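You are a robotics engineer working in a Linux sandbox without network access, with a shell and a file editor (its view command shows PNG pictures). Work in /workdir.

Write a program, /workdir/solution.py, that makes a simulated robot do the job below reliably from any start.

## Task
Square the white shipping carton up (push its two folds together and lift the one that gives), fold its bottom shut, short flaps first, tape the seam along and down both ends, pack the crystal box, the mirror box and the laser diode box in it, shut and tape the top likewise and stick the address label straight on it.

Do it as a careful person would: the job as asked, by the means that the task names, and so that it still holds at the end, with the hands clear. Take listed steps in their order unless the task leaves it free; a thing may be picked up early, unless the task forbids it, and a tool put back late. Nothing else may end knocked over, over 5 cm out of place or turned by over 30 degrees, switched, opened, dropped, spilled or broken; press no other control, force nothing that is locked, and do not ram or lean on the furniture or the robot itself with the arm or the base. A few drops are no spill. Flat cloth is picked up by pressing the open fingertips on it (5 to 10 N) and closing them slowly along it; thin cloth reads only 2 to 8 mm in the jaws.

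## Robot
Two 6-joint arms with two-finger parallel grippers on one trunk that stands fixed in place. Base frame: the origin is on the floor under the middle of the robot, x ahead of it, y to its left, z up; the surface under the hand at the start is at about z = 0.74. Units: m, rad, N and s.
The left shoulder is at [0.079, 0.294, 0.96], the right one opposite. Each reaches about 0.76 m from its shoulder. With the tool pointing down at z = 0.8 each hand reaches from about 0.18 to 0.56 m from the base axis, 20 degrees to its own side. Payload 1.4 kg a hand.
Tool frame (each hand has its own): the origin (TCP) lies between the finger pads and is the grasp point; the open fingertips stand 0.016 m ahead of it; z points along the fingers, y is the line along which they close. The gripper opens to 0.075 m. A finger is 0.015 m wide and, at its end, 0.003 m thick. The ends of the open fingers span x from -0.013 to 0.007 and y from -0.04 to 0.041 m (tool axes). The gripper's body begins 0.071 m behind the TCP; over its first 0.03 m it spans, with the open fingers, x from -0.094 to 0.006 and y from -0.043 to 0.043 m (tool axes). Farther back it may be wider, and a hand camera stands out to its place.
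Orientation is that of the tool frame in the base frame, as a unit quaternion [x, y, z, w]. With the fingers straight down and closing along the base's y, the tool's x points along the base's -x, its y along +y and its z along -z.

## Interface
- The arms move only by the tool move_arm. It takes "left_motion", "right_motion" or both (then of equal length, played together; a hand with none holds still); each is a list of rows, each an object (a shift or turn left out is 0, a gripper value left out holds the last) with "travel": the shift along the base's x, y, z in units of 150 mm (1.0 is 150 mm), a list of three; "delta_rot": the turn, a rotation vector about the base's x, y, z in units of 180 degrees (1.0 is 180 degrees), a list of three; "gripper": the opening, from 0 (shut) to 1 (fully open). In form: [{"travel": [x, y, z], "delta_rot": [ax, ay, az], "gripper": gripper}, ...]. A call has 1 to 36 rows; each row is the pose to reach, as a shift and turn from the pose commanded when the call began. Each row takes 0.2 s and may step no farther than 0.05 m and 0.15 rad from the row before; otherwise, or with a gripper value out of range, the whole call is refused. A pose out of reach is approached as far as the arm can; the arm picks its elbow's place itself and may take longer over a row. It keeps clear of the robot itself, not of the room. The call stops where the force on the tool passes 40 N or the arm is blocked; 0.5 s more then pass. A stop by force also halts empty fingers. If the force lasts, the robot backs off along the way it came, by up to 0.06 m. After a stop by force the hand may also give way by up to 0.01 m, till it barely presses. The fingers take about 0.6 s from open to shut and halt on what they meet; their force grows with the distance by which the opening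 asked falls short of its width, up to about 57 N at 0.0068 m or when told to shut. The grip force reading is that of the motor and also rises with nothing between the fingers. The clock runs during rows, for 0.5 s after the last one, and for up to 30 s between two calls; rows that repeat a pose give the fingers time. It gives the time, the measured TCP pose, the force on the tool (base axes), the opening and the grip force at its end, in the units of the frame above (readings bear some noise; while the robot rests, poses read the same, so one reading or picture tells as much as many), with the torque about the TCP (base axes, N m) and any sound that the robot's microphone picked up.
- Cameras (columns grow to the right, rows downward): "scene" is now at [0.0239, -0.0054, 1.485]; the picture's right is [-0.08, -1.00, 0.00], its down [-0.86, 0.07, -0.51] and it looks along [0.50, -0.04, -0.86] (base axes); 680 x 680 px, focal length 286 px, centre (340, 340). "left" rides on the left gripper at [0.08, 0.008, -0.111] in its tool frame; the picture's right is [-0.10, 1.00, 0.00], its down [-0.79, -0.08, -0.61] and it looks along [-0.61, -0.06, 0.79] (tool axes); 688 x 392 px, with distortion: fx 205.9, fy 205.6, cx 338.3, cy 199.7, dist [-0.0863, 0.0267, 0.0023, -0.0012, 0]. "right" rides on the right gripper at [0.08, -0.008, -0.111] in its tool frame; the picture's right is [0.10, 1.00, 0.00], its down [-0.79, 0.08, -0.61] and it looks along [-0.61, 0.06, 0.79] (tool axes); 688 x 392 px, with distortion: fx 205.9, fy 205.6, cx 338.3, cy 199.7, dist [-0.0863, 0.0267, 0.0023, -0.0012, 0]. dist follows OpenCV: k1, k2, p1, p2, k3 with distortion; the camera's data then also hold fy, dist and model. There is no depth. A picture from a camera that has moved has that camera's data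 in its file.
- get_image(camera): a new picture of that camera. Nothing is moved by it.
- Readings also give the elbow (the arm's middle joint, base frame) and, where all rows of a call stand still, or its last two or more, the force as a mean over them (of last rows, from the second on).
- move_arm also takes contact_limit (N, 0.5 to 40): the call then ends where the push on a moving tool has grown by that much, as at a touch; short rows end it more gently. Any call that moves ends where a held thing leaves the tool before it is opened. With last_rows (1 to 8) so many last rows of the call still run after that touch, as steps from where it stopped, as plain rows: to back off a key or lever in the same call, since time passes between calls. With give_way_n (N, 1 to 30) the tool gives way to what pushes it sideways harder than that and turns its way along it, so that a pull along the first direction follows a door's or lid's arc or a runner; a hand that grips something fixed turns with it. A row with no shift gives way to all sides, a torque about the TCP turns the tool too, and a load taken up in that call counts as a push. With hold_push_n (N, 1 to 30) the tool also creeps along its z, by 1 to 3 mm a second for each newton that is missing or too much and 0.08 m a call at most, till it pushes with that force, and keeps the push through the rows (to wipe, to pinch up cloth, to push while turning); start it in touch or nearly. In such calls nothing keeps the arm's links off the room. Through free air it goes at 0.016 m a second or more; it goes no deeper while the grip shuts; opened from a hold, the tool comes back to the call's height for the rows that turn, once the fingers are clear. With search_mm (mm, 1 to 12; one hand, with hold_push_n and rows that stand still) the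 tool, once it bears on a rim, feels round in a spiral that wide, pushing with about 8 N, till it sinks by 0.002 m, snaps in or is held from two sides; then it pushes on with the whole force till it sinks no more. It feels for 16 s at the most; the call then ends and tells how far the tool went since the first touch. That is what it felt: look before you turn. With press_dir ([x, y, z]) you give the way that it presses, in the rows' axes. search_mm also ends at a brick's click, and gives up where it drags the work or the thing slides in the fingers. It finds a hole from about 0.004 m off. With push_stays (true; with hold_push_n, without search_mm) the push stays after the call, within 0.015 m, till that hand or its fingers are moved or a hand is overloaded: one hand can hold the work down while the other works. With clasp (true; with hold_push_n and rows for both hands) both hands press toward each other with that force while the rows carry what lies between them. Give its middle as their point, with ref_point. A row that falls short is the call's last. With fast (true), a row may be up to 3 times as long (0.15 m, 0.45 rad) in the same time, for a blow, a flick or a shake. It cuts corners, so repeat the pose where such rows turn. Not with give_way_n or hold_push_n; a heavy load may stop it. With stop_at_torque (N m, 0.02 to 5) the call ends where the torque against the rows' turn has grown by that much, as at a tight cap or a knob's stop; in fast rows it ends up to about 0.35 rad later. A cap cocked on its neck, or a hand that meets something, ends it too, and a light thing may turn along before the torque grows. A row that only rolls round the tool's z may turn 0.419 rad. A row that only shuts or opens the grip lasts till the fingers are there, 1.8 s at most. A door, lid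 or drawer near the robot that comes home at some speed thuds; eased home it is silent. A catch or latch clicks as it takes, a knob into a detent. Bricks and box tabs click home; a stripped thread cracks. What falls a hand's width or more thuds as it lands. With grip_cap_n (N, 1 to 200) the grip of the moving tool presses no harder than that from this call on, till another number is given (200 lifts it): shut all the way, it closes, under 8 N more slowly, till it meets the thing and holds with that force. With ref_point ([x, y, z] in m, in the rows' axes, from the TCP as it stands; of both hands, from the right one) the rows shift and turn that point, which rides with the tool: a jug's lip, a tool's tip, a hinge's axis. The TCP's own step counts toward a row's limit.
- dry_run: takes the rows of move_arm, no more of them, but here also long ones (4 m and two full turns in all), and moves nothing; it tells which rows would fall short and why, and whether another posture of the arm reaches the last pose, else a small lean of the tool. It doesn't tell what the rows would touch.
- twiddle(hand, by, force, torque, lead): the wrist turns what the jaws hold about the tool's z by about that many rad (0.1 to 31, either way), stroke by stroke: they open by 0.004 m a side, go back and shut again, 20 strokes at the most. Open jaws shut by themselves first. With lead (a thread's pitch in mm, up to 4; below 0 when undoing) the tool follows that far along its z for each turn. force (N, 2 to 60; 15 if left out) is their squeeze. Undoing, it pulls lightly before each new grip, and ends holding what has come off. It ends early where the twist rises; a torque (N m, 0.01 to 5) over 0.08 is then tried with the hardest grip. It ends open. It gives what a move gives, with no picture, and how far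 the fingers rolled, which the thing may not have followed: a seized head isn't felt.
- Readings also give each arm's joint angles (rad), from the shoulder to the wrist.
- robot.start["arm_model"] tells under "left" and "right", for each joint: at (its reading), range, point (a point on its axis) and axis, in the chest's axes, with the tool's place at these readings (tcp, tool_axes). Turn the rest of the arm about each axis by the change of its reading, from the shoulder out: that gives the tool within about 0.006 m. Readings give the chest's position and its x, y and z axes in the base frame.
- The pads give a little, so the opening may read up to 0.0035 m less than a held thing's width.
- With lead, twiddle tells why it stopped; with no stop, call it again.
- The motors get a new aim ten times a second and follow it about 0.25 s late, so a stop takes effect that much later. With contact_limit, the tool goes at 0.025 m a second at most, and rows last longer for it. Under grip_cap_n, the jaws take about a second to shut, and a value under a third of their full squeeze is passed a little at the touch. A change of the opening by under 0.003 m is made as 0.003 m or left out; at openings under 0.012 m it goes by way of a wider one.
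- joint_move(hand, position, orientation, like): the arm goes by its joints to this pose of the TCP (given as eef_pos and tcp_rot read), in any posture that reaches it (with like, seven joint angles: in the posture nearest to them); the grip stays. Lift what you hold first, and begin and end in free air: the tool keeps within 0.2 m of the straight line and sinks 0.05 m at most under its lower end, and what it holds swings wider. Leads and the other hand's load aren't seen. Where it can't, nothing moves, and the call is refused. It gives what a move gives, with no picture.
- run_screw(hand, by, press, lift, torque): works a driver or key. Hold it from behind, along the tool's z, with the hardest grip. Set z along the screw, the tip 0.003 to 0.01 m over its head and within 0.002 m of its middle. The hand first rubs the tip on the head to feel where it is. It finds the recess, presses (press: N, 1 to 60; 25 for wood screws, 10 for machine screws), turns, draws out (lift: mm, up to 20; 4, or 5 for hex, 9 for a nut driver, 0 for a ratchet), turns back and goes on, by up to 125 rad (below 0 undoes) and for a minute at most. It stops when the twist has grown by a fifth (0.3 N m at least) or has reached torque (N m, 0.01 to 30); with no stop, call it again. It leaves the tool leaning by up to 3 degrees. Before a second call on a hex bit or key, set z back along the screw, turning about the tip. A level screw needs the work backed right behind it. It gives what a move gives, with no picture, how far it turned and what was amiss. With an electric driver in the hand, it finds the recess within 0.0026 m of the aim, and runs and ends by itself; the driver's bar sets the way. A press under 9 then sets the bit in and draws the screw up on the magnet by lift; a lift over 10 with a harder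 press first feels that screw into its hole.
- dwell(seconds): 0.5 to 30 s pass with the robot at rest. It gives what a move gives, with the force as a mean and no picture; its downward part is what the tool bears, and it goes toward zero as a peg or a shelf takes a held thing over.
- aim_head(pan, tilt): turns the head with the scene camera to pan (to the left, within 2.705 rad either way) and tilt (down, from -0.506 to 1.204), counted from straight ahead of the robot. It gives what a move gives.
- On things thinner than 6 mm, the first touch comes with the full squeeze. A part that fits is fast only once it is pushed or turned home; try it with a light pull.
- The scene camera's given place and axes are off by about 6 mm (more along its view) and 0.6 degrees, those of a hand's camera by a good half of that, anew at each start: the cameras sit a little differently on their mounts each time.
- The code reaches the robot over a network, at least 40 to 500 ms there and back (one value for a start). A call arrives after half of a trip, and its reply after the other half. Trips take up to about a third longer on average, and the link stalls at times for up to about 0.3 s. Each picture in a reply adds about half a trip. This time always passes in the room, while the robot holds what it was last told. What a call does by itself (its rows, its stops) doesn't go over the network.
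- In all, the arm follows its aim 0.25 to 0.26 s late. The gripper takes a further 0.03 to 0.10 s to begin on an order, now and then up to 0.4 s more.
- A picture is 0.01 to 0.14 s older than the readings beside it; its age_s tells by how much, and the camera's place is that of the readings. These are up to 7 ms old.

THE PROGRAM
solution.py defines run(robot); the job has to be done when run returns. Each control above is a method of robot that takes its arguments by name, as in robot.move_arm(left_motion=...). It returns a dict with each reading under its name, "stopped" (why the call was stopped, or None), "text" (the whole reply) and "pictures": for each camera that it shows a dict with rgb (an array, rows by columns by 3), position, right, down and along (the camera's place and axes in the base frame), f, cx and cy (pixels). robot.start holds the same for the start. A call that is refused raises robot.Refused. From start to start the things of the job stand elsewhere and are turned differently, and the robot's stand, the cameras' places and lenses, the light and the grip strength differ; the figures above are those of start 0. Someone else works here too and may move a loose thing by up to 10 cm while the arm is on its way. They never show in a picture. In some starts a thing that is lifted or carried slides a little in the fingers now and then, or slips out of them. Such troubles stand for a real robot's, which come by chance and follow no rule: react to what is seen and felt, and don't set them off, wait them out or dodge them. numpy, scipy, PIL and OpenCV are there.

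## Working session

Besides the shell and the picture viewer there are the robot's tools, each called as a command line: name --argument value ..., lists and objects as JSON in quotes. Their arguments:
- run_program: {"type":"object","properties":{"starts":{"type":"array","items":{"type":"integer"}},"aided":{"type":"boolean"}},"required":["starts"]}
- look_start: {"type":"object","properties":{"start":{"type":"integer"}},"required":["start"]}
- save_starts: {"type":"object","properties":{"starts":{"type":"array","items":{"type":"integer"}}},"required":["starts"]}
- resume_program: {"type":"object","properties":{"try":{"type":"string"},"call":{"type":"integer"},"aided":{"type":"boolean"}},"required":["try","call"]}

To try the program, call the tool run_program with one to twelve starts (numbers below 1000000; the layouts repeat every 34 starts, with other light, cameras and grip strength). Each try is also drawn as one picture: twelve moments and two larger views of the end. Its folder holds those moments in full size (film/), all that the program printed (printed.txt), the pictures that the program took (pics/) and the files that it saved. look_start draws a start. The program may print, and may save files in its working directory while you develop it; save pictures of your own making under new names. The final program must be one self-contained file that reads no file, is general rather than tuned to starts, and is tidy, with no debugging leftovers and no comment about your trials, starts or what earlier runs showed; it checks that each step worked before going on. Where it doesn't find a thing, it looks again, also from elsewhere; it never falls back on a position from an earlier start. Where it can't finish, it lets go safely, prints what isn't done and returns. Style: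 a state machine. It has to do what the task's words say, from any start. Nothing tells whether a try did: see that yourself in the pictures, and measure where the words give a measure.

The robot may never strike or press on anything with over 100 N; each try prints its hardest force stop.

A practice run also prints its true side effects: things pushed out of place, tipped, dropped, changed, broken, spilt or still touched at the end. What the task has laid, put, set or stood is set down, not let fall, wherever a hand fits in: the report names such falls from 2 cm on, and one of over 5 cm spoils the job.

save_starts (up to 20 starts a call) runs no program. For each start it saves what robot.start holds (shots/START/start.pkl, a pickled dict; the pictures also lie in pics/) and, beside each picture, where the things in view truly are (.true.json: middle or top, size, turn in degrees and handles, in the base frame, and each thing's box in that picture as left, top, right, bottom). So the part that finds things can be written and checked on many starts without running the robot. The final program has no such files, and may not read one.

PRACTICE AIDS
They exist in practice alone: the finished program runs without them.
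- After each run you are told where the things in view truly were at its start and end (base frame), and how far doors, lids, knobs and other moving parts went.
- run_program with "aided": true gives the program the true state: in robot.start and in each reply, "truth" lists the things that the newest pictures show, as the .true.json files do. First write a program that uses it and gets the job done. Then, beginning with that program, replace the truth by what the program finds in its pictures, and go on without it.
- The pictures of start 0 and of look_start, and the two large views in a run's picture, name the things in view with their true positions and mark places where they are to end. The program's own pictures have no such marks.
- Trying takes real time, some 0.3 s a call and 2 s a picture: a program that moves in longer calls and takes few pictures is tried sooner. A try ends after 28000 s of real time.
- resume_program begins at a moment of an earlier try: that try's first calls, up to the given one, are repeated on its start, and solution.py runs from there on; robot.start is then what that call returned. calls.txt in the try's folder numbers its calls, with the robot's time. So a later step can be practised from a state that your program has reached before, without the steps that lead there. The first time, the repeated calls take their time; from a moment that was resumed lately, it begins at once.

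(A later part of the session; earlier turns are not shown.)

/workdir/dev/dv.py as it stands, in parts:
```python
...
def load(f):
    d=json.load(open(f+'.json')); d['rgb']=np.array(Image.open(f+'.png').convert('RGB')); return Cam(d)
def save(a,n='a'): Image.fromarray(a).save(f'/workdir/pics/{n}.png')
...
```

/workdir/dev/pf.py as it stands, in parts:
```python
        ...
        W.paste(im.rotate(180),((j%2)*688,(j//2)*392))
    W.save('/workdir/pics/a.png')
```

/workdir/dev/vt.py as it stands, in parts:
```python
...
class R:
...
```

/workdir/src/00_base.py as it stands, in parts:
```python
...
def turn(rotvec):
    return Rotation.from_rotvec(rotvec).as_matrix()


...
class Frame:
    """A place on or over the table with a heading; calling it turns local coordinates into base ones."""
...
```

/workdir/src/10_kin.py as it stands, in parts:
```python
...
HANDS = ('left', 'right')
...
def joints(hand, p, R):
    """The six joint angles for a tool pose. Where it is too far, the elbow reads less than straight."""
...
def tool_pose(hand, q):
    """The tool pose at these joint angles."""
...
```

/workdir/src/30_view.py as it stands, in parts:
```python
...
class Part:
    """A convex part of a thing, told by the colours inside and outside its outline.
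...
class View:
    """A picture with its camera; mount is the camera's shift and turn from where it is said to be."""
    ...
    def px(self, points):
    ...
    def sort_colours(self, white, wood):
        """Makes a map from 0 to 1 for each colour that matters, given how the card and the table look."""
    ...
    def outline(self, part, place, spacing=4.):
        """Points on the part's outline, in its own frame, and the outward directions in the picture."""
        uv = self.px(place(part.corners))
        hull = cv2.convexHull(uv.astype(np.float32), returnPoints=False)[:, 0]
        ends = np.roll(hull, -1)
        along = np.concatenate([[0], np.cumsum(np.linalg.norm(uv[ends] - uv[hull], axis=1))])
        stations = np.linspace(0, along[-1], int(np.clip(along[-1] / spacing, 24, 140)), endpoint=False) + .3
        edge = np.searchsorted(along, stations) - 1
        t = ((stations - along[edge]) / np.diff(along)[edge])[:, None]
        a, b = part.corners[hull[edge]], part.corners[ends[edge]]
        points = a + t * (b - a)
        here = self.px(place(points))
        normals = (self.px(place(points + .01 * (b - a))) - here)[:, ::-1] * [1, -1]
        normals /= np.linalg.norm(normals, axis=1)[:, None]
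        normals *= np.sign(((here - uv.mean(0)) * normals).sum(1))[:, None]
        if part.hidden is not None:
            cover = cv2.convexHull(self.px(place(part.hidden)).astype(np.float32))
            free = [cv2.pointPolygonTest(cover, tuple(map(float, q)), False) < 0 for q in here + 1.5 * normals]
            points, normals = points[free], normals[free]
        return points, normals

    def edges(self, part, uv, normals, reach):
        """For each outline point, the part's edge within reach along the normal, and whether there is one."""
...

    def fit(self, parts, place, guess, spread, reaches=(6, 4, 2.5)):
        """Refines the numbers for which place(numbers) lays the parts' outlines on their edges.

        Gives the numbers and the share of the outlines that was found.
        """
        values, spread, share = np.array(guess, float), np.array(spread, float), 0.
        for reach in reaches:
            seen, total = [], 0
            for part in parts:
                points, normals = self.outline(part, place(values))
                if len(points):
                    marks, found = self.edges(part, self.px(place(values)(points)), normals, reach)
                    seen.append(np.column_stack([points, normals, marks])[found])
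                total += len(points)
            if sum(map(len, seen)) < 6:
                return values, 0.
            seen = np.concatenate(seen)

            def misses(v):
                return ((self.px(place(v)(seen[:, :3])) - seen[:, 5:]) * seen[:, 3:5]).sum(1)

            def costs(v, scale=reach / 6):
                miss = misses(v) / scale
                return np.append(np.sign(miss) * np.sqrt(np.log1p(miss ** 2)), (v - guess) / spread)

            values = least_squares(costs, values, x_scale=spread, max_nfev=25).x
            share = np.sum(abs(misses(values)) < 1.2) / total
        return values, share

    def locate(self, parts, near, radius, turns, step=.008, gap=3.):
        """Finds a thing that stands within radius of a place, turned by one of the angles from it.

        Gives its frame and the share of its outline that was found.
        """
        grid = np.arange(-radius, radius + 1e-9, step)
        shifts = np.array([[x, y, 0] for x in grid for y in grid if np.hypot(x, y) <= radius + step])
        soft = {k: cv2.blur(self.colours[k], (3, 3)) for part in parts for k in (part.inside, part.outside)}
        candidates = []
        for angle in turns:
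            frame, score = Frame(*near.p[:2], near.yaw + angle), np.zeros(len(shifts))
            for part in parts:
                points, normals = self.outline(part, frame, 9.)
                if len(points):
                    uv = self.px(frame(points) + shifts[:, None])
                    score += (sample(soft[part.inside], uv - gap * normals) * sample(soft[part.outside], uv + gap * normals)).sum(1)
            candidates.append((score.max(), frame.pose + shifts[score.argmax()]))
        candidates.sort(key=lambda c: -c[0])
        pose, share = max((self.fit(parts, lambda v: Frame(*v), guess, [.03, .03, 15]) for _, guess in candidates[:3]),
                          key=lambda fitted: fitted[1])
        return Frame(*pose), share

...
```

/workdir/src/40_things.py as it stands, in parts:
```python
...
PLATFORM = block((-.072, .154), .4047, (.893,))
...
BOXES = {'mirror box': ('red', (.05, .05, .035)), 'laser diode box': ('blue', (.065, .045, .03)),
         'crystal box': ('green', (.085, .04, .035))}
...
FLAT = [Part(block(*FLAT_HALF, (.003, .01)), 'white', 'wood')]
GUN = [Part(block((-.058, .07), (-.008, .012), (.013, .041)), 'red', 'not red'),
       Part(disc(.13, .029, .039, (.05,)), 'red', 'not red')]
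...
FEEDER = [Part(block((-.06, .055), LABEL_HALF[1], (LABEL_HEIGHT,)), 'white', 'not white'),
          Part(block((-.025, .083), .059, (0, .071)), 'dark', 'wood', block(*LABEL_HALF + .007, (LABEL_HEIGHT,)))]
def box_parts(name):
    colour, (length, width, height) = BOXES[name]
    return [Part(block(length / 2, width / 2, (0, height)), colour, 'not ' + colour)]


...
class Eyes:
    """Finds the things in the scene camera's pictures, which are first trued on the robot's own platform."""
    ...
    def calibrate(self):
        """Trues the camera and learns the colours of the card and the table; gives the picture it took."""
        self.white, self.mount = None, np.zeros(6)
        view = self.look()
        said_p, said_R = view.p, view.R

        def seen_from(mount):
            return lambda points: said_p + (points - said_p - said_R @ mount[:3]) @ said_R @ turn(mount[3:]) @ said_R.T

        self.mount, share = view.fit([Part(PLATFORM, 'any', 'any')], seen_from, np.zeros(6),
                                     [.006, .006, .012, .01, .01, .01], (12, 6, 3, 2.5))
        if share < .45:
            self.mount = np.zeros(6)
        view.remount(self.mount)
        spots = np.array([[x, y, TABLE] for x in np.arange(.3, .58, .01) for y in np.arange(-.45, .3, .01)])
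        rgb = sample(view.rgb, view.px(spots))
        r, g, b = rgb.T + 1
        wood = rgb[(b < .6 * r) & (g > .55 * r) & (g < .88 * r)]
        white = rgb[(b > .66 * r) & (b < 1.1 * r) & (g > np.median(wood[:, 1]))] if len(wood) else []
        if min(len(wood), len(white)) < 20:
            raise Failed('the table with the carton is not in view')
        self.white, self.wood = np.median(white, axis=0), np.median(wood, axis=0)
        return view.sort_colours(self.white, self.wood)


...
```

run_program --starts '[0,5,6,10,11,20]' --aided true

```text
start 0: the program ran to its end; ended at 68 s after 45 calls; force stops 0; side effects: none; picture: runs/055_start0/film.png
truly, at the start (base frame, m): white shipping carton middle [0.437, -0.125, 0.742], turned -103.0 degrees; crystal box middle [0.468, 0.185, 0.757], turned 37.0 degrees; white shipping carton inside top [0.394, -0.115, 0.818], turned -103.0 degrees; mirror box middle [0.447, 0.085, 0.757], turned 26.0 degrees; laser diode box middle [0.326, 0.143, 0.755], turned 22.0 degrees; address label middle [0.585, 0.142, 0.815], turned -89.0 degrees; white shipping carton front bottom flap middle [0.35, -0.105, 0.742], turned to 0.0 degrees (shut 90.0, open 0.0); white shipping carton left bottom flap middle [0.362, -0.072, 0.748], turned to 0.0 degrees (shut 90.0, open 0.0); white shipping carton back bottom flap middle [0.316, -0.251, 0.751], turned to 0.0 degrees (shut 90.0, open 0.0); white shipping carton left wall middle [0.445, -0.091, 0.748], turned to 2.0 degrees (shut 90.0, open 0.0); white shipping carton back wall middle [0.403, -0.271, 0.751], turned to 178.0 degrees (shut 90.0, open 0.0); white shipping carton left top flap middle [0.528, -0.11, 0.748], turned to 0.0 degrees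 (shut 90.0, open 0.0); white shipping carton front top flap middle [0.523, -0.145, 0.742], turned to 0.0 degrees (shut 90.0, open 0.0); white shipping carton back top flap middle [0.489, -0.291, 0.751], turned to 0.0 degrees (shut 90.0, open 0.0); label feeder middle [0.611, 0.142, 0.777], turned -89.0 degrees
truly, at the end (base frame, m): white shipping carton middle [0.437, -0.125, 0.742], turned -103.0 degrees; crystal box middle [0.468, 0.185, 0.757], turned 37.0 degrees; white shipping carton inside top [0.394, -0.115, 0.818], turned -103.0 degrees; mirror box middle [0.447, 0.085, 0.757], turned 26.0 degrees; laser diode box middle [0.326, 0.143, 0.755], turned 22.0 degrees; address label middle [0.585, 0.142, 0.815], turned -89.0 degrees; red tape gun middle [0.436, -0.529, 0.769], turned 7.0 degrees; white shipping carton right bottom flap middle [0.312, -0.286, 0.744], turned to -0.0 degrees (shut 90.0, open 0.0); white shipping carton back bottom flap middle [0.316, -0.251, 0.751], turned to 0.0 degrees (shut 90.0, open 0.0); white shipping carton right wall middle [0.395, -0.305, 0.744], turned to 2.0 degrees (shut 90.0, open 0.0); white shipping carton back wall middle [0.403, -0.271, 0.751], turned to 178.0 degrees (shut 90.0, open 0.0); white shipping carton back top flap middle [0.489, -0.291, 0.751], turned to 0.0 degrees (shut 90.0, open 0.0)
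truly, parts that move: white shipping carton front bottom flap turns from 90 (shut) to 0 (open) degrees: 0 at the start, 0 to 0 on the way, 0 at the end; white shipping carton left bottom flap turns from 90 (shut) to 0 (open) degrees: 0 at the start, 0 to 0 on the way, 0 at the end; white shipping carton back bottom flap turns from 90 (shut) to 0 (open) degrees: 0 at the start, 0 to 0 on the way, 0 at the end; white shipping carton left wall turns from 90 (shut) to 0 (open) degrees: 2 at the start, 2 to 2 on the way, 2 at the end; white shipping carton back wall turns from 90 (shut) to 0 (open) degrees: 178 at the start, 178 to 178 on the way, 178 at the end; white shipping carton left top flap turns from 90 (shut) to 0 (open) degrees: 0 at the start, 0 to 0 on the way, 0 at the end; white shipping carton front top flap turns from 90 (shut) to 0 (open) degrees: 0 at the start, 0 to 0 on the way, 0 at the end; white shipping carton back top flap turns from 90 (shut) to 0 (open) degrees: 0 at the start, 0 to 0 on the way, 0 at the end

start 5: the program ran to its end; ended at 69 s after 45 calls; force stops 0; side effects: none; picture: runs/055_start5/film.png
truly, at the start (base frame, m): white shipping carton middle [0.41, -0.045, 0.742], turned -90.0 degrees; crystal box middle [0.313, 0.121, 0.757], turned 116.0 degrees; white shipping carton inside top [0.365, -0.045, 0.818], turned -90.0 degrees; mirror box middle [0.416, 0.134, 0.757], turned -150.0 degrees; laser diode box middle [0.382, 0.327, 0.755], turned 46.0 degrees; address label middle [0.505, 0.17, 0.815], turned -90.0 degrees; white shipping carton left bottom flap middle [0.325, -0.01, 0.748], turned to 0.0 degrees (shut 90.0, open 0.0); white shipping carton front bottom flap middle [0.321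, -0.045, 0.742], turned to 0.0 degrees (shut 90.0, open 0.0); white shipping carton back bottom flap middle [0.321, -0.195, 0.751], turned to 0.0 degrees (shut 90.0, open 0.0); white shipping carton left wall middle [0.41, -0.01, 0.748], turned to 2.0 degrees (shut 90.0, open 0.0); label feeder middle [0.531, 0.17, 0.777], turned -90.0 degrees; white shipping carton back wall middle [0.41, -0.195, 0.751], turned to 178.0 degrees (shut 90.0, open 0.0); white shipping carton left top flap middle [0.495, -0.01, 0.748], turned to 0.0 degrees (shut 90.0, open 0.0); white shipping carton front top flap middle [0.499, -0.045, 0.742], turned to 0.0 degrees (shut 90.0, open 0.0); white shipping carton back top flap middle [0.499, -0.195, 0.751], turned to 0.0 degrees (shut 90.0, open 0.0)
truly, at the end (base frame, m): white shipping carton middle [0.41, -0.045, 0.742], turned -90.0 degrees; crystal box middle [0.313, 0.121, 0.757], turned 116.0 degrees; white shipping carton inside top [0.365, -0.045, 0.818], turned -90.0 degrees; mirror box middle [0.416, 0.134, 0.757], turned -150.0 degrees; laser diode box middle [0.382, 0.327, 0.755], turned 46.0 degrees; address label middle [0.505, 0.17, 0.815], turned -90.0 degrees; red tape gun middle [0.404, -0.436, 0.769], turned 10.0 degrees; white shipping carton right bottom flap middle [0.325, -0.23, 0.744], turned to -0.0 degrees (shut 90.0, open 0.0); white shipping carton back bottom flap middle [0.321, -0.195, 0.751], turned to 0.0 degrees (shut 90.0, open 0.0); label feeder middle [0.531, 0.17, 0.777], turned -90.0 degrees; white shipping carton right wall middle [0.41, -0.23, 0.744], turned to 2.0 degrees (shut 90.0, open 0.0); white shipping carton left bottom flap middle [0.325, -0.01, 0.748], turned to 0.0 degrees (shut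 90.0, open 0.0); white shipping carton back wall middle [0.41, -0.195, 0.751], turned to 178.0 degrees (shut 90.0, open 0.0); white shipping carton left wall middle [0.41, -0.01, 0.748], turned to 2.0 degrees (shut 90.0, open 0.0); white shipping carton front bottom flap middle [0.321, -0.045, 0.742], turned to 0.0 degrees (shut 90.0, open 0.0)
truly, parts that move: white shipping carton left bottom flap turns from 90 (shut) to 0 (open) degrees: 0 at the start, 0 to 0 on the way, 0 at the end; white shipping carton front bottom flap turns from 90 (shut) to 0 (open) degrees: 0 at the start, 0 to 0 on the way, 0 at the end; white shipping carton back bottom flap turns from 90 (shut) to 0 (open) degrees: 0 at the start, 0 to 0 on the way, 0 at the end; white shipping carton left wall turns from 90 (shut) to 0 (open) degrees: 2 at the start, 2 to 2 on the way, 2 at the end; white shipping carton back wall turns from 90 (shut) to 0 (open) degrees: 178 at the start, 178 to 178 on the way, 178 at the end; white shipping carton left top flap turns from 90 (shut) to 0 (open) degrees: 0 at the start, 0 to 0 on the way, 0 at the end; white shipping carton front top flap turns from 90 (shut) to 0 (open) degrees: 0 at the start, 0 to 0 on the way, 0 at the end; white shipping carton back top flap turns from 90 (shut) to 0 (open) degrees: 0 at the start, 0 to 0 on the way, 0 at the end

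start 6: the program ran to its end; ended at 73 s after 45 calls; force stops 0; side effects: none; picture: runs/055_start6/film.png
truly, at the start (base frame, m): white shipping carton middle [0.493, -0.066, 0.742], turned -97.0 degrees; crystal box middle [0.383, 0.244, 0.757], turned 105.0 degrees; white shipping carton inside top [0.448, -0.06, 0.818], turned -97.0 degrees; mirror box middle [0.393, 0.116, 0.757], turned -168.0 degrees; laser diode box middle [0.306, 0.132, 0.755], turned -134.0 degrees; address label middle [0.58, 0.163, 0.815], turned -103.0 degrees; white shipping carton front bottom flap middle [0.405, -0.054, 0.742], turned to 0.0 degrees (shut 90.0, open 0.0); white shipping carton left bottom flap middle [0.413, -0.02, 0.748], turned to 0.0 degrees (shut 90.0, open 0.0); white shipping carton back bottom flap middle [0.386, -0.203, 0.751], turned to 0.0 degrees (shut 90.0, open 0.0); label feeder middle [0.605, 0.157, 0.777], turned -103.0 degrees; white shipping carton left wall middle [0.497, -0.031, 0.748], turned to 2.0 degrees (shut 90.0, open 0.0); white shipping carton back wall middle [0.474, -0.214, 0.751], turned to 178.0 degrees (shut 90.0, open 0.0); white shipping carton left top flap middle [0.581, -0.041, 0.748], turned to 0.0 degrees (shut 90.0, open 0.0); white shipping carton front top flap middle [0.581, -0.077, 0.742], turned to 0.0 degrees (shut 90.0, open 0.0); white shipping carton back top flap middle [0.562, -0.225, 0.751], turned to 0.0 degrees (shut 90.0, open 0.0)
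truly, at the end (base frame, m): white shipping carton middle [0.493, -0.066, 0.742], turned -97.0 degrees; crystal box middle [0.383, 0.244, 0.757], turned 105.0 degrees; white shipping carton inside top [0.448, -0.06, 0.818], turned -97.0 degrees; mirror box middle [0.393, 0.116, 0.757], turned -168.0 degrees; laser diode box middle [0.306, 0.132, 0.755], turned -134.0 degrees; address label middle [0.58, 0.163, 0.815], turned -103.0 degrees; red tape gun middle [0.467, -0.421, 0.769], turned 28.0 degrees; white shipping carton right bottom flap middle [0.385, -0.238, 0.744], turned to -0.0 degrees (shut 90.0, open 0.0); white shipping carton back bottom flap middle [0.386, -0.203, 0.751], turned to 0.0 degrees (shut 90.0, open 0.0); white shipping carton right wall middle [0.469, -0.249, 0.744], turned to 2.0 degrees (shut 90.0, open 0.0); white shipping carton back wall middle [0.474, -0.214, 0.751], turned to 178.0 degrees (shut 90.0, open 0.0); white shipping carton left bottom flap middle [0.413, -0.02, 0.748], turned to 0.0 degrees (shut 90.0, open 0.0)
truly, parts that move: white shipping carton front bottom flap turns from 90 (shut) to 0 (open) degrees: 0 at the start, 0 to 0 on the way, 0 at the end; white shipping carton left bottom flap turns from 90 (shut) to 0 (open) degrees: 0 at the start, 0 to 0 on the way, 0 at the end; white shipping carton back bottom flap turns from 90 (shut) to 0 (open) degrees: 0 at the start, 0 to 0 on the way, 0 at the end; white shipping carton left wall turns from 90 (shut) to 0 (open) degrees: 2 at the start, 2 to 2 on the way, 2 at the end; white shipping carton back wall turns from 90 (shut) to 0 (open) degrees: 178 at the start, 178 to 178 on the way, 178 at the end; white shipping carton left top flap turns from 90 (shut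) to 0 (open) degrees: 0 at the start, 0 to 0 on the way, 0 at the end; white shipping carton front top flap turns from 90 (shut) to 0 (open) degrees: 0 at the start, 0 to 0 on the way, 0 at the end; white shipping carton back top flap turns from 90 (shut) to 0 (open) degrees: 0 at the start, 0 to 0 on the way, 0 at the end

start 10: the program ran to its end; ended at 66 s after 45 calls; force stops 0; side effects: none; picture: runs/055_start10/film.png
truly, at the start (base frame, m): white shipping carton middle [0.446, -0.045, 0.742], turned -84.0 degrees; crystal box middle [0.46, 0.283, 0.757], turned -68.0 degrees; white shipping carton inside top [0.401, -0.05, 0.818], turned -84.0 degrees; mirror box middle [0.451, 0.17, 0.757], turned 85.0 degrees; laser diode box middle [0.358, 0.2, 0.755], turned -74.0 degrees; address label middle [0.586, 0.17, 0.815], turned -65.0 degrees; white shipping carton left bottom flap middle [0.357, -0.019, 0.748], turned to 0.0 degrees (shut 90.0, open 0.0); white shipping carton front bottom flap middle [0.357, -0.054, 0.742], turned to 0.0 degrees (shut 90.0, open 0.0); white shipping carton back bottom flap middle [0.374, -0.203, 0.751], turned to 0.0 degrees (shut 90.0, open 0.0); white shipping carton left wall middle [0.442, -0.01, 0.748], turned to 2.0 degrees (shut 90.0, open 0.0); white shipping carton back wall middle [0.462, -0.194, 0.751], turned to 178.0 degrees (shut 90.0, open 0.0); white shipping carton left top flap middle [0.526, -0.001, 0.748], turned to 0.0 degrees (shut 90.0, open 0.0); white shipping carton front top flap middle [0.534, -0.035, 0.742], turned to 0.0 degrees (shut 90.0, open 0.0); label feeder middle [0.61, 0.181, 0.777], turned -65.0 degrees; white shipping carton back top flap middle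 [0.55, -0.184, 0.751], turned to 0.0 degrees (shut 90.0, open 0.0)
truly, at the end (base frame, m): white shipping carton middle [0.446, -0.045, 0.742], turned -84.0 degrees; crystal box middle [0.46, 0.283, 0.757], turned -68.0 degrees; white shipping carton inside top [0.401, -0.05, 0.818], turned -84.0 degrees; mirror box middle [0.451, 0.17, 0.757], turned 85.0 degrees; laser diode box middle [0.358, 0.2, 0.755], turned -74.0 degrees; address label middle [0.586, 0.17, 0.815], turned -65.0 degrees; white shipping carton right bottom flap middle [0.381, -0.238, 0.744], turned to -0.0 degrees (shut 90.0, open 0.0); white shipping carton back bottom flap middle [0.374, -0.203, 0.751], turned to 0.0 degrees (shut 90.0, open 0.0); white shipping carton right wall middle [0.466, -0.229, 0.744], turned to 2.0 degrees (shut 90.0, open 0.0); white shipping carton left bottom flap middle [0.357, -0.019, 0.748], turned to 0.0 degrees (shut 90.0, open 0.0); red tape gun middle [0.557, -0.396, 0.769], turned 11.0 degrees; white shipping carton back wall middle [0.462, -0.194, 0.751], turned to 178.0 degrees (shut 90.0, open 0.0)
truly, parts that move: white shipping carton left bottom flap turns from 90 (shut) to 0 (open) degrees: 0 at the start, 0 to 0 on the way, 0 at the end; white shipping carton front bottom flap turns from 90 (shut) to 0 (open) degrees: 0 at the start, 0 to 0 on the way, 0 at the end; white shipping carton back bottom flap turns from 90 (shut) to 0 (open) degrees: 0 at the start, 0 to 0 on the way, 0 at the end; white shipping carton left wall turns from 90 (shut) to 0 (open) degrees: 2 at the start, 2 to 2 on the way, 2 at the end; white shipping carton back wall turns from 90 (shut) to 0 (open) degrees: 178 at the start, 178 to 178 on the way, 178 at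 the end; white shipping carton left top flap turns from 90 (shut) to 0 (open) degrees: 0 at the start, 0 to 0 on the way, 0 at the end; white shipping carton front top flap turns from 90 (shut) to 0 (open) degrees: 0 at the start, 0 to 0 on the way, 0 at the end; white shipping carton back top flap turns from 90 (shut) to 0 (open) degrees: 0 at the start, 0 to 0 on the way, 0 at the end

start 11: the program ran to its end; ended at 68 s after 45 calls; force stops 0; side effects: none; picture: runs/055_start11/film.png
truly, at the start (base frame, m): white shipping carton middle [0.451, -0.097, 0.742], turned -61.0 degrees; crystal box middle [0.369, 0.245, 0.757], turned -42.0 degrees; white shipping carton inside top [0.412, -0.119, 0.818], turned -61.0 degrees; mirror box middle [0.528, 0.126, 0.757], turned 144.0 degrees; laser diode box middle [0.399, 0.083, 0.755], turned -15.0 degrees; address label middle [0.652, 0.147, 0.815], turned -120.0 degrees; white shipping carton left bottom flap middle [0.359, -0.107, 0.748], turned to 0.0 degrees (shut 90.0, open 0.0); white shipping carton front bottom flap middle [0.373, -0.14, 0.742], turned to 0.0 degrees (shut 90.0, open 0.0); white shipping carton left wall middle [0.434, -0.067, 0.748], turned to 2.0 degrees (shut 90.0, open 0.0); white shipping carton back bottom flap middle [0.445, -0.272, 0.751], turned to 0.0 degrees (shut 90.0, open 0.0); white shipping carton left top flap middle [0.508, -0.026, 0.748], turned to 0.0 degrees (shut 90.0, open 0.0); white shipping carton front top flap middle [0.529, -0.055, 0.742], turned to 0.0 degrees (shut 90.0, open 0.0); white shipping carton back wall middle [0.523, -0.229, 0.751], turned to 178.0 degrees (shut 90.0, open 0.0); white shipping carton back top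 flap middle [0.601, -0.186, 0.751], turned to 0.0 degrees (shut 90.0, open 0.0); label feeder middle [0.675, 0.134, 0.777], turned -120.0 degrees; red tape gun middle [0.496, -0.46, 0.769], turned 24.0 degrees
truly, at the end (base frame, m): white shipping carton middle [0.451, -0.097, 0.742], turned -61.0 degrees; crystal box middle [0.369, 0.245, 0.757], turned -42.0 degrees; white shipping carton inside top [0.412, -0.119, 0.818], turned -61.0 degrees; mirror box middle [0.528, 0.126, 0.757], turned 144.0 degrees; laser diode box middle [0.399, 0.083, 0.755], turned -15.0 degrees; address label middle [0.652, 0.147, 0.815], turned -120.0 degrees; red tape gun middle [0.496, -0.46, 0.769], turned 24.0 degrees; white shipping carton back bottom flap middle [0.445, -0.272, 0.751], turned to 0.0 degrees (shut 90.0, open 0.0); white shipping carton right bottom flap middle [0.465, -0.3, 0.744], turned to -0.0 degrees (shut 90.0, open 0.0)
truly, parts that move: white shipping carton left bottom flap turns from 90 (shut) to 0 (open) degrees: 0 at the start, 0 to 0 on the way, 0 at the end; white shipping carton front bottom flap turns from 90 (shut) to 0 (open) degrees: 0 at the start, 0 to 0 on the way, 0 at the end; white shipping carton left wall turns from 90 (shut) to 0 (open) degrees: 2 at the start, 2 to 2 on the way, 2 at the end; white shipping carton back bottom flap turns from 90 (shut) to 0 (open) degrees: 0 at the start, 0 to 0 on the way, 0 at the end; white shipping carton left top flap turns from 90 (shut) to 0 (open) degrees: 0 at the start, 0 to 0 on the way, 0 at the end; white shipping carton front top flap turns from 90 (shut) to 0 (open) degrees: 0 at the start, 0 to 0 on the way, 0 at the end; white shipping carton back wall turns from 90 (shut)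 to 0 (open) degrees: 178 at the start, 178 to 178 on the way, 178 at the end; white shipping carton back top flap turns from 90 (shut) to 0 (open) degrees: 0 at the start, 0 to 0 on the way, 0 at the end

start 20: the program ran to its end; ended at 80 s after 45 calls; force stops 0; side effects: none; picture: runs/055_start20/film.png
truly, at the start (base frame, m): white shipping carton middle [0.41, -0.111, 0.742], turned -88.0 degrees; crystal box middle [0.315, 0.209, 0.757], turned 171.0 degrees; white shipping carton inside top [0.365, -0.113, 0.818], turned -88.0 degrees; mirror box middle [0.371, 0.118, 0.757], turned -10.0 degrees; laser diode box middle [0.462, 0.199, 0.755], turned 42.0 degrees; address label middle [0.578, 0.125, 0.815], turned -105.0 degrees; white shipping carton front bottom flap middle [0.321, -0.114, 0.742], turned to 0.0 degrees (shut 90.0, open 0.0); white shipping carton left bottom flap middle [0.324, -0.079, 0.748], turned to 0.0 degrees (shut 90.0, open 0.0); white shipping carton back bottom flap middle [0.326, -0.264, 0.751], turned to 0.0 degrees (shut 90.0, open 0.0); white shipping carton left wall middle [0.409, -0.076, 0.748], turned to 2.0 degrees (shut 90.0, open 0.0); white shipping carton back wall middle [0.415, -0.261, 0.751], turned to 178.0 degrees (shut 90.0, open 0.0); white shipping carton left top flap middle [0.493, -0.073, 0.748], turned to 0.0 degrees (shut 90.0, open 0.0); white shipping carton front top flap middle [0.498, -0.108, 0.742], turned to 0.0 degrees (shut 90.0, open 0.0); white shipping carton back top flap middle [0.503, -0.258, 0.751], turned to 0.0 degrees (shut 90.0, open 0.0); label feeder middle [0.604, 0.119, 0.777], turned -105.0 degrees
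truly, at the end (base frame, m): white shipping carton middle [0.41, -0.111, 0.742], turned -88.0 degrees; crystal box middle [0.315, 0.209, 0.757], turned 171.0 degrees; white shipping carton inside top [0.365, -0.113, 0.818], turned -88.0 degrees; mirror box middle [0.371, 0.118, 0.757], turned -10.0 degrees; laser diode box middle [0.462, 0.199, 0.755], turned 42.0 degrees; address label middle [0.578, 0.125, 0.815], turned -105.0 degrees; white shipping carton back bottom flap middle [0.326, -0.264, 0.751], turned to 0.0 degrees (shut 90.0, open 0.0); white shipping carton back wall middle [0.415, -0.261, 0.751], turned to 178.0 degrees (shut 90.0, open 0.0); red tape gun middle [0.559, -0.506, 0.769], turned -3.0 degrees; white shipping carton back top flap middle [0.503, -0.258, 0.751], turned to 0.0 degrees (shut 90.0, open 0.0)
truly, parts that move: white shipping carton front bottom flap turns from 90 (shut) to 0 (open) degrees: 0 at the start, 0 to 0 on the way, 0 at the end; white shipping carton left bottom flap turns from 90 (shut) to 0 (open) degrees: 0 at the start, 0 to 0 on the way, 0 at the end; white shipping carton back bottom flap turns from 90 (shut) to 0 (open) degrees: 0 at the start, 0 to 0 on the way, 0 at the end; white shipping carton left wall turns from 90 (shut) to 0 (open) degrees: 2 at the start, 2 to 2 on the way, 2 at the end; white shipping carton back wall turns from 90 (shut) to 0 (open) degrees: 178 at the start, 178 to 178 on the way, 178 at the end; white shipping carton left top flap turns from 90 (shut) to 0 (open) degrees: 0 at the start, 0 to 0 on the way, 0 at the end; white shipping carton front top flap turns from 90 (shut) to 0 (open) degrees: 0 at the start, 0 to 0 on the way, 0 at the end; white shipping carton back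 top flap turns from 90 (shut) to 0 (open) degrees: 0 at the start, 0 to 0 on the way, 0 at the end
```

```bash
cd /workdir/dev; cat > hc2.py <<'P'
from vt import *
np.set_printoptions(suppress=True,linewidth=200)
out={}
for st in (0,5,6,10,11,20):
    D=pickle.load(open(f'/workdir/runs/055_start{st}/shots.pkl','rb')); e=Eyes(R(D[0]['pic'])); v0=e.calibrate(); T={t['name']:t for d in D for t in d['truth']}
    t=T['white shipping carton']; F=Frame(*t['centre'][:2],t['yaw']+90); F=Frame(*F(0,-.0735)[:2],F.yaw)
    L=[(FLAT[0],F)]+[(box_parts(n)[0],Frame(*T[n]['centre'][:2],T[n]['yaw']+90)) for n in BOXES if n in T]
    t=T['red tape gun']; L+=[(p,Frame(*t['handles'][0][:2],t['yaw'])) for p in GUN]
    t=T['address label']; L+=[(FEEDER[0],Frame(*t['centre'][:2],t['yaw']+90))]
    for cam in HANDS:
        rows=[]
        for d in D:
            if d['cam']!=cam: continue
            v=View(d['pic']).sort_colours(e.white,e.wood); rd=d['read']; p=np.array(rd[cam+'_eef_pos']); Rr=Rotation.from_quat(rd[cam+'_tcp_rot']).as_matrix()
            parts=[Part(F(q.corners),q.inside,q.outside) for q,F in L]
            parts=[q for q in parts if ((q.corners-v.p)@v.R[:,2]).min()>.03 and abs(v.px(q.corners.mean(0))-v.centre)[0]<330]
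            if not parts: continue
            place=lambda m:(lambda P:p+(P-p-m[:3])@turn(m[3:]))
            m,sh=v.fit(parts,place,np.zeros(6),[.008]*3+[.06]*3,(30,20,12,8,5,3,2.5))
            q=joints(cam,p,Rr); pt,Rt=p+m[:3],turn(m[3:])@Rr
            rows.append((q,p,Rr,m,sh,joints(cam,*d['aim'][cam])))
            if st in (0,10): print(st,cam[0],f'{sh:.2f}',len(parts),(m[:3]*1e3).round().astype(int),np.degrees(m[3:]).round(1),'dq',np.degrees(joints(cam,pt,Rt)-q).round(1),'q',np.degrees(q).round())
        out[st,cam]=rows
pickle.dump(out,open('/tmp/hc2.pkl','wb'))
P
python3 hc2.py
```

```text
0 l 0.61 7 [ 3  8 -4] [ 5.6  4.2 -0.8] dq [-0.6  5.4 -5.3  5.7  3.9  1. ] q [-18.   6. 109.  51.  -3.  11.]
0 l 0.19 5 [ 24 -17  -1] [ 7.7  5.4 -2.1] dq [ -2.6  12.2 -18.7  15.5   4.5   1.2] q [-25.   9. 119.  29. -40.  56.]
0 l 0.42 4 [ 7 13 -5] [ 7.8  0.2 -0.7] dq [-0.3  5.5 -8.6  9.   5.2  1.5] q [-45.  37.  70.  59. -14.  43.]
0 l 0.66 6 [ 6 15 -6] [ 7.   0.6 -1.4] dq [ 0.2  5.7 -8.4  8.3  4.1  1.7] q [-49.  44.  56.  76.   4. -49.]
0 l 0.55 7 [ 6 14  0] [ 6.6  2.7 -1.3] dq [ 0.4  4.8 -6.   7.4  3.5  2.1] q [-37.  18. 105.  47.  -1.   8.]
0 l 0.39 5 [  7   7 -17] [6.  3.8 0.9] dq [ 0.2  5.2 -6.7  7.9  2.9  0.9] q [-33.  18. 116.  12.  -4. -64.]
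0 l 0.26 5 [ 3 24 -5] [7.4 0.5 0.9] dq [ 0.8  1.1 -1.8  6.   4.2  2.5] q [-45.  18. 115.  13.   3.  55.]
0 l 0.19 5 [ 22 -14  13] [ 8.   6.3 -2.3] dq [ -3.9  11.7 -18.   14.9   5.8   0.1] q [-16.  -8. 128.  39. -52.  63.]
0 l 0.29 7 [13 11  3] [ 6.9  3.9 -1.9] dq [ -0.1   8.1 -13.   11.5   5.2   1.6] q [-20.  27.  88.  64. -20.  89.]
0 l 0.68 7 [11 17 -2] [ 6.8  0.7 -1.6] dq [ 1.   4.6 -5.9  7.   3.9  2.4] q [-51.  32.  81.  66.  -0. -21.]
0 l 0.62 7 [ 3  8 -5] [ 6.   4.2 -1.1] dq [-0.9  5.6 -5.5  5.8  4.1  1.1] q [-19.   7. 108.  51.  -3.  11.]
0 r 0.45 7 [ -4  -3 -10] [ 0.6 -4.  -0.1] dq [-1.9 -3.2  6.2 -6.3  2.2 -1.4] q [-19.   7. 107.  55.  11. -47.]
0 r 0.51 4 [-4 -7 -8] [ 0.  -3.8  0.2] dq [-2.  -2.   4.4 -3.8  0.5 -3.3] q [ -13.   13.  113.   66.   43. -108.]
0 r 0.59 4 [ 2  2 -5] [ 1.4 -2.6  1.3] dq [-0.1 -1.6  3.5 -4.4  0.7 -1.4] q [ 19.  14. 102.  57.  19. -69.]
0 r 0.71 6 [-3 10 -7] [ 2.1 -3.2 -0.3] dq [ 1.5 -2.9  5.  -5.9  0.2  1.9] q [ 27.  14. 102.  59.  -2.  26.]
0 r 0.46 5 [-5  3 -9] [ 1.3 -4.  -0. ] dq [-0.  -3.8  6.3 -6.5  1.1  0.2] q [  2.   4. 122.  46.   6. -42.]
0 r 0.36 5 [ 1 10  2] [ 0.6 -3.8 -0.5] dq [ 1.7 -2.4  3.9 -6.1 -0.7  2.4] q [ -1.   7. 128.  17.  22.  35.]
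0 r 0.35 5 [-5 -4  1] [ 1.1 -3.5 -0.1] dq [-0.8 -3.3  4.9 -5.2  0.7 -0.4] q [ 13.  -2. 138.  13.  15. -83.]
0 r 0.50 5 [ -9   5 -12] [ 2.7 -4.5 -0.2] dq [ 1.5 -5.3  7.7 -7.6  0.4  1.7] q [ 25.   5. 118.  57.   0.  -5.]
0 r 0.42 7 [ -3  -2 -10] [ 0.6 -3.9  0.1] dq [-1.6 -3.1  6.1 -6.3  2.2 -1.4] q [-18.   7. 107.  55.  11. -47.]
10 l 0.61 7 [-2 -4 12] [ 0.2 -4.8  6.4] dq [-2.  -4.6  2.7 -2.7  4.1 -7.5] q [-18.   6. 109.  50.  -3.  11.]
10 l 0.53 3 [-1  5 14] [ 1.1 -1.4  4.8] dq [-0.6 -4.5  1.8 -1.5  3.7 -5.4] q [-24.   9. 119.  30. -40.  57.]
10 l 0.48 3 [-5 -8  6] [-1.6 -3.9  6.5] dq [-2.1 -4.3  6.1 -7.4  4.2 -7.8] q [-45.  36.  70.  59. -14.  44.]
10 l 0.58 7 [ -3 -16   5] [-1.7 -6.   5.5] dq [-2.8 -3.7  4.8 -5.4  4.4 -7.9] q [-49.  44.  57.  76.   4. -49.]
10 l 0.62 7 [ -4 -11  11] [-1.  -5.1  5.9] dq [-2.8 -3.9  2.6 -3.2  4.1 -8.1] q [-37.  18. 106.  46.  -1.   8.]
10 l 0.40 7 [ -4 -12  18] [-2.  -3.2  6.8] dq [-3.7 -4.   2.9 -2.8  6.4 -8.3] q [-33.  18. 116.  12.  -4. -64.]
10 l 0.32 4 [-7 -4 22] [-3.3 -2.7  5.6] dq [-2.3 -3.7  1.2 -1.2  4.5 -6.6] q [-45.  18. 115.  12.   3.  55.]
10 l 0.53 3 [-1  6  3] [ 0.6 -0.4  4.5] dq [ 0.1 -3.9  2.6 -3.2  2.4 -5.7] q [-16.  -9. 129.  37. -51.  63.]
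10 l 0.28 7 [1 2 9] [ 2.1 -3.3  5.4] dq [-1.1 -3.2  2.7 -3.9  3.4 -6.7] q [-20.  27.  88.  65. -20.  89.]
10 l 0.58 7 [ -6 -17   5] [-1.3 -6.   5.6] dq [-3.4 -2.8  2.5 -4.1  4.4 -8.8] q [-51.  33.  80.  67.  -0. -21.]
10 l 0.61 7 [-2 -5 12] [ 0.1 -4.8  6.2] dq [-2.1 -4.5  2.6 -2.7  4.1 -7.4] q [-18.   6. 109.  50.  -3.  11.]
10 r 0.60 7 [ 3  2 -7] [1.1 0.8 0.1] dq [ 0.   1.7 -0.5 -0.1  0.8  0. ] q [-19.   7. 106.  56.  11. -47.]
10 r 0.48 5 [ 5 12 -2] [ 0.7  0.2 -0.1] dq [ 2.1  0.5 -0.  -1.9  1.1  2.7] q [ -13.   13.  113.   66.   43. -108.]
10 r 0.40 5 [ -2 -18 -12] [ 1.9 -1.   0.5] dq [-3.7 -2.   5.4 -3.5  2.  -4.2] q [ 20.  13. 102.  57.  19. -69.]
10 r 0.58 7 [ 7 -4 -6] [-0.5  1.6  0.4] dq [-1.2  2.7 -2.   0.8  0.4 -1.6] q [ 26.  14. 102.  59.  -2.  26.]
10 r 0.39 7 [ 4 -1 -8] [0.8 0.6 1.5] dq [-0.6  2.1 -0.4 -0.9  1.1 -2. ] q [  2.   4. 123.  46.   6. -42.]
10 r 0.24 6 [ 3  2 -6] [-0.1  1.4  0.2] dq [ 0.5  2.2 -1.5  0.6 -0.2  0.2] q [ -1.   7. 127.  18.  22.  34.]
10 r 0.38 5 [ 2  3 -8] [0.1 0.6 0.3] dq [ 0.3  2.1 -0.2 -1.4  0.2  0.2] q [ 13.  -2. 138.  13.  15. -82.]
10 r 0.39 7 [ 2 -4 -5] [0.1 0.9 0.9] dq [-1.   1.2  0.1 -0.4  0.4 -1.9] q [ 25.   6. 117.  57.   0.  -5.]
10 r 0.57 7 [ 3  3 -7] [1.2 0.9 0.3] dq [ 0.2  1.9 -0.7 -0.   0.8  0. ] q [-18.   7. 107.  55.  11. -47.]
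```

```bash
cd /workdir; python3 - <<'P'
s=open('src/30_view.py').read()
old=s[s.index("    def fit(self, parts"):s.index("    def locate(")]
s=s.replace(old,'')
s=s.replace("max((self.fit(parts, lambda v: Frame(*v), guess, [.03, .03, 15]) for","max((fit([(self, parts, lambda v: Frame(*v))], guess, [.03, .03, 15]) for")
s+='''

def fit(cases, guess, spread, reaches=(6, 4, 2.5)):
    """Refines the numbers for which, in each case (view, parts, place), place(numbers) lays the parts on their edges.

    Gives the numbers and the share of the outlines that was found.
    """
    values, spread, share = np.array(guess, float), np.array(spread, float), 0.
    for reach in reaches:
        seen, total = [], 0
        for view, parts, place in cases:
            marked, placed = [np.zeros((0, 7))], place(values)
            for part in parts:
                points, normals = view.outline(part, placed)
                if len(points):
                    marks, found = view.edges(part, view.px(placed(points)), normals, reach)
                    marked.append(np.column_stack([points, normals, marks])[found])
                total += len(points)
            seen.append(np.concatenate(marked))
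        if sum(map(len, seen)) < 6:
            return values, 0.

        def misses(v):
            return np.concatenate([((view.px(place(v)(s[:, :3])) - s[:, 5:]) * s[:, 3:5]).sum(1)
                                   for (view, _, place), s in zip(cases, seen)])

        def costs(v):
            miss = misses(v) * 6 / reach
            return np.append(np.sign(miss) * np.sqrt(np.log1p(miss ** 2)), (v - guess) / spread)

        values = least_squares(costs, values, x_scale=spread, max_nfev=20).x
        share = np.sum(abs(misses(values)) < 1.2) / total
    return values, share
'''
s=s.replace('''        uv = self.px(place(part.corners))
        hull =''','''        if ((place(part.corners) - self.p) @ self.R[:, 2]).min() < .01:
            return np.zeros((0, 3)), np.zeros((0, 2))
        uv = self.px(place(part.corners))
        hull =''')
open('src/30_view.py','w').write(s)
s=open('src/40_things.py').read()
s=s.replace('''view.fit([Part(PLATFORM, 'any', 'any')], seen_from, np.zeros(6),
                                     [''','''fit([(view, [Part(PLATFORM, 'any', 'any')], seen_from)], np.zeros(6),
                                [''')
open('src/40_things.py','w').write(s)
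P
sed -n '/def px/,/def ground/p' src/30_view.py | head -3; cd dev; cat > hc3.py <<'P'
from vt import *
np.set_printoptions(suppress=True,linewidth=200)
def flat(d=(.126,.1095,-.2575)):
    return np.array([[s*d[0],y,z] for s in (1,-1) for y,z in ((d[1],.001),(d[1],.0065),(-.04,.0125),(d[2],.0125),(d[2],.0055),(-.11,.001))])
def split(P,n=3):
    return P
def load(st):
    D=pickle.load(open(f'/workdir/runs/055_start{st}/shots.pkl','rb')); e=Eyes(R(D[0]['pic'])); v0=e.calibrate(); T={t['name']:t for d in D for t in d['truth']}
    t=T['white shipping carton']; F=Frame(*t['centre'][:2],t['yaw']+90)
    L=[(Part(flat(),'white','wood'),F)]+[(box_parts(n)[0],Frame(*T[n]['centre'][:2],T[n]['yaw']+90)) for n in BOXES if n in T]
    t=T['red tape gun']; L+=[(GUN[1],Frame(*t['handles'][0][:2],t['yaw']))]
    t=T['address label']; L+=[(FEEDER[0],Frame(*t['centre'][:2],t['yaw']+90))]
    return D,e,[Part(F(q.corners),q.inside,q.outside) for q,F in L],v0,L
def case(cam,d,e,parts):
    v=View(d['pic']).sort_colours(e.white,e.wood); rd=d['read']; p=np.array(rd[cam+'_eef_pos']); Rr=Rotation.from_quat(rd[cam+'_tcp_rot']).as_matrix(); q=joints(cam,p,Rr)
    c,C=Rr.T@(v.p-p),Rr.T@v.R
    def place(m):
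        pt,Rt=tool_pose(cam,q+m[:6]); cp=pt+Rt@(c+m[6:9]); CR=Rt@C@turn(m[9:12])
        return lambda P:v.p+(P-cp)@CR@v.R.T
    return (v,parts,place),q
SP=[.04,.07,.09,.09,.07,.07]+[.003]*3+[.006]*3
if __name__=='__main__':
  for st in (0,5,6,10,11,20):
    D,e,parts,_,_=load(st)
    for cam in HANDS:
        C,Q=zip(*[case(cam,d,e,parts) for d in D if d['cam']==cam]); t0=time.time()
        m,sh=fit(C,np.zeros(12),SP,(30,18,10,6,3,2.5)); t1=time.time()-t0
        each=[fit([c],m,np.array(SP)*1e-4,(2.5,))[1] for c in C]
        m2,sh2=fit([C[i] for i in (0,1,3,6)],np.zeros(12),SP,(30,18,10,6,3,2.5))
        err=[np.linalg.norm(tool_pose(cam,q+m[:6])[0]-tool_pose(cam,q+m2[:6])[0])*1e3 for q in Q]; raw=[np.linalg.norm(tool_pose(cam,q+m[:6])[0]-tool_pose(cam,q)[0])*1e3 for q in Q]
        print(st,cam[0],f'{sh:.2f} {t1:.0f}s',np.degrees(m[:6]).round(1),(m[6:9]*1e3).round(1),np.degrees(m[9:]).round(1),(np.array(each)*10).round().astype(int),f'sub {max(err):.1f} raw {max(raw):.1f}')
P
python3 hc3.py
```

```text
    def px(self, points):
        c = (np.asarray(points) - self.p) @ self.R
        xy = c[..., :2] / np.maximum(c[..., 2:], 1e-3)
0 l 0.18 2s [-0.2  4.8 -5.7  6.3  4.6  1.5] [ 6.4 -0.1 -3.8] [-0.  -0.2 -0.1] [3 1 1 2 5 2 2 1 1 2 4] sub 12.0 raw 21.7
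0 r 0.37 1s [-0.2 -2.4  2.5 -3.5  0.6  0.3] [10.6  5.4 10. ] [-1.   0.2 -0. ] [6 2 3 7 3 2 3 3 7] sub 6.0 raw 7.0
5 l 0.19 2s [-0.6  0.2  2.  -5.2 -2.1  0.7] [-1.4 -2.5 -8.9] [0.3 0.7 0.5] [4 1 1 4 2 1 1 0 1 3 4] sub 3.1 raw 19.3
5 r 0.37 1s [-0.1  3.  -3.   2.4 -0.1 -7.3] [-2.6  4.4 -0. ] [ 0.2 -0.1 -0.3] [6 3 2 6 3 1 6 4 5] sub 0.7 raw 10.1
6 l 0.29 1s [ 0.7  1.  -0.5  0.2 -1.3 -0.6] [-0.7  1.1  0.7] [-0.3  0.1  0. ] [5 1 1 5 5 3 2 1 3 6 3] sub 4.7 raw 5.7
6 r 0.31 1s [-1.3  1.9 -1.5  2.9  1.8  0.9] [-1.6 -2.2  1.2] [-0.6 -0.3 -0.1] [6 3 1 6 3 1 2 4 6] sub 9.6 raw 10.0
10 l 0.26 2s [-1.3 -0.5  1.9 -5.6  2.4 -6.8] [  7.9  -6.4 -15. ] [-0.7  1.   0.9] [4 1 2 4 6 3 1 1 1 3 4] sub 7.1 raw 21.7
10 r 0.35 1s [-0.7  1.2 -0.9  1.2  0.7 -1. ] [-2.9 -1.1  3.6] [-0.1 -0.3 -0.1] [5 3 3 4 4 2 3 3 6] sub 3.3 raw 4.0
11 l 0.27 2s [ 1.1  1.5 -2.   3.4 -1.1  2.4] [ 2.7  3.4 -3.7] [-0.3 -0.  -0. ] [4 2 1 5 5 3 2 2 1 5 3] sub 4.6 raw 10.7
11 r 0.39 1s [-0.6 -0.1  0.4 -0.6  1.3  0.3] [ 3.3 -4.5  1.1] [-0.1 -0.   0.2] [5 3 2 6 4 2 4 5 6] sub 1.8 raw 1.8
20 l 0.26 2s [-0.5  1.7 -1.5  0.4  2.3  4.1] [  5.1  -3.1 -10.2] [-0.2 -0.   0.3] [3 2 1 4 4 2 2 1 3 3 4] sub 8.9 raw 10.9
20 r 0.36 1s [-0.5  1.2 -1.5  1.5 -0.  -1.1] [ 0.6  2.5 -1.9] [-0.3 -0.  -0.1] [6 2 2 7 4 1 3 4 6] sub 2.0 raw 4.4
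```

```bash
cd /workdir/dev; cat > hc4.py <<'P'
from hc3 import *
from PIL import ImageDraw
D,e,parts,_,_=load(10); cam='left'
C,Q=zip(*[case(cam,d,e,parts) for d in D if d['cam']==cam])
m,sh=fit(C,np.zeros(12),SP,(30,18,10,6,3,2.5))
W=Image.new('RGB',(1376,392*3))
for j,i in enumerate((0,1,3,5,6,8)):
    v,parts,place=C[i]; im=Image.fromarray(v.rgb.astype('uint8')); d=ImageDraw.Draw(im)
    for p in parts:
        pts,n=v.outline(p,place(m))
        if not len(pts): continue
        uv=v.px(place(m)(pts)); mk,ok=v.edges(p,uv,n,6)
        for q,o in zip(uv,ok): d.rectangle((q[0],q[1],q[0]+1,q[1]+1),fill=(0,255,255) if o else (255,0,255))
    W.paste(im.rotate(180),((j%2)*688,(j//2)*392))
W.save('/workdir/pics/a.png')
P
python3 hc4.py
```

```text
(no output)
```

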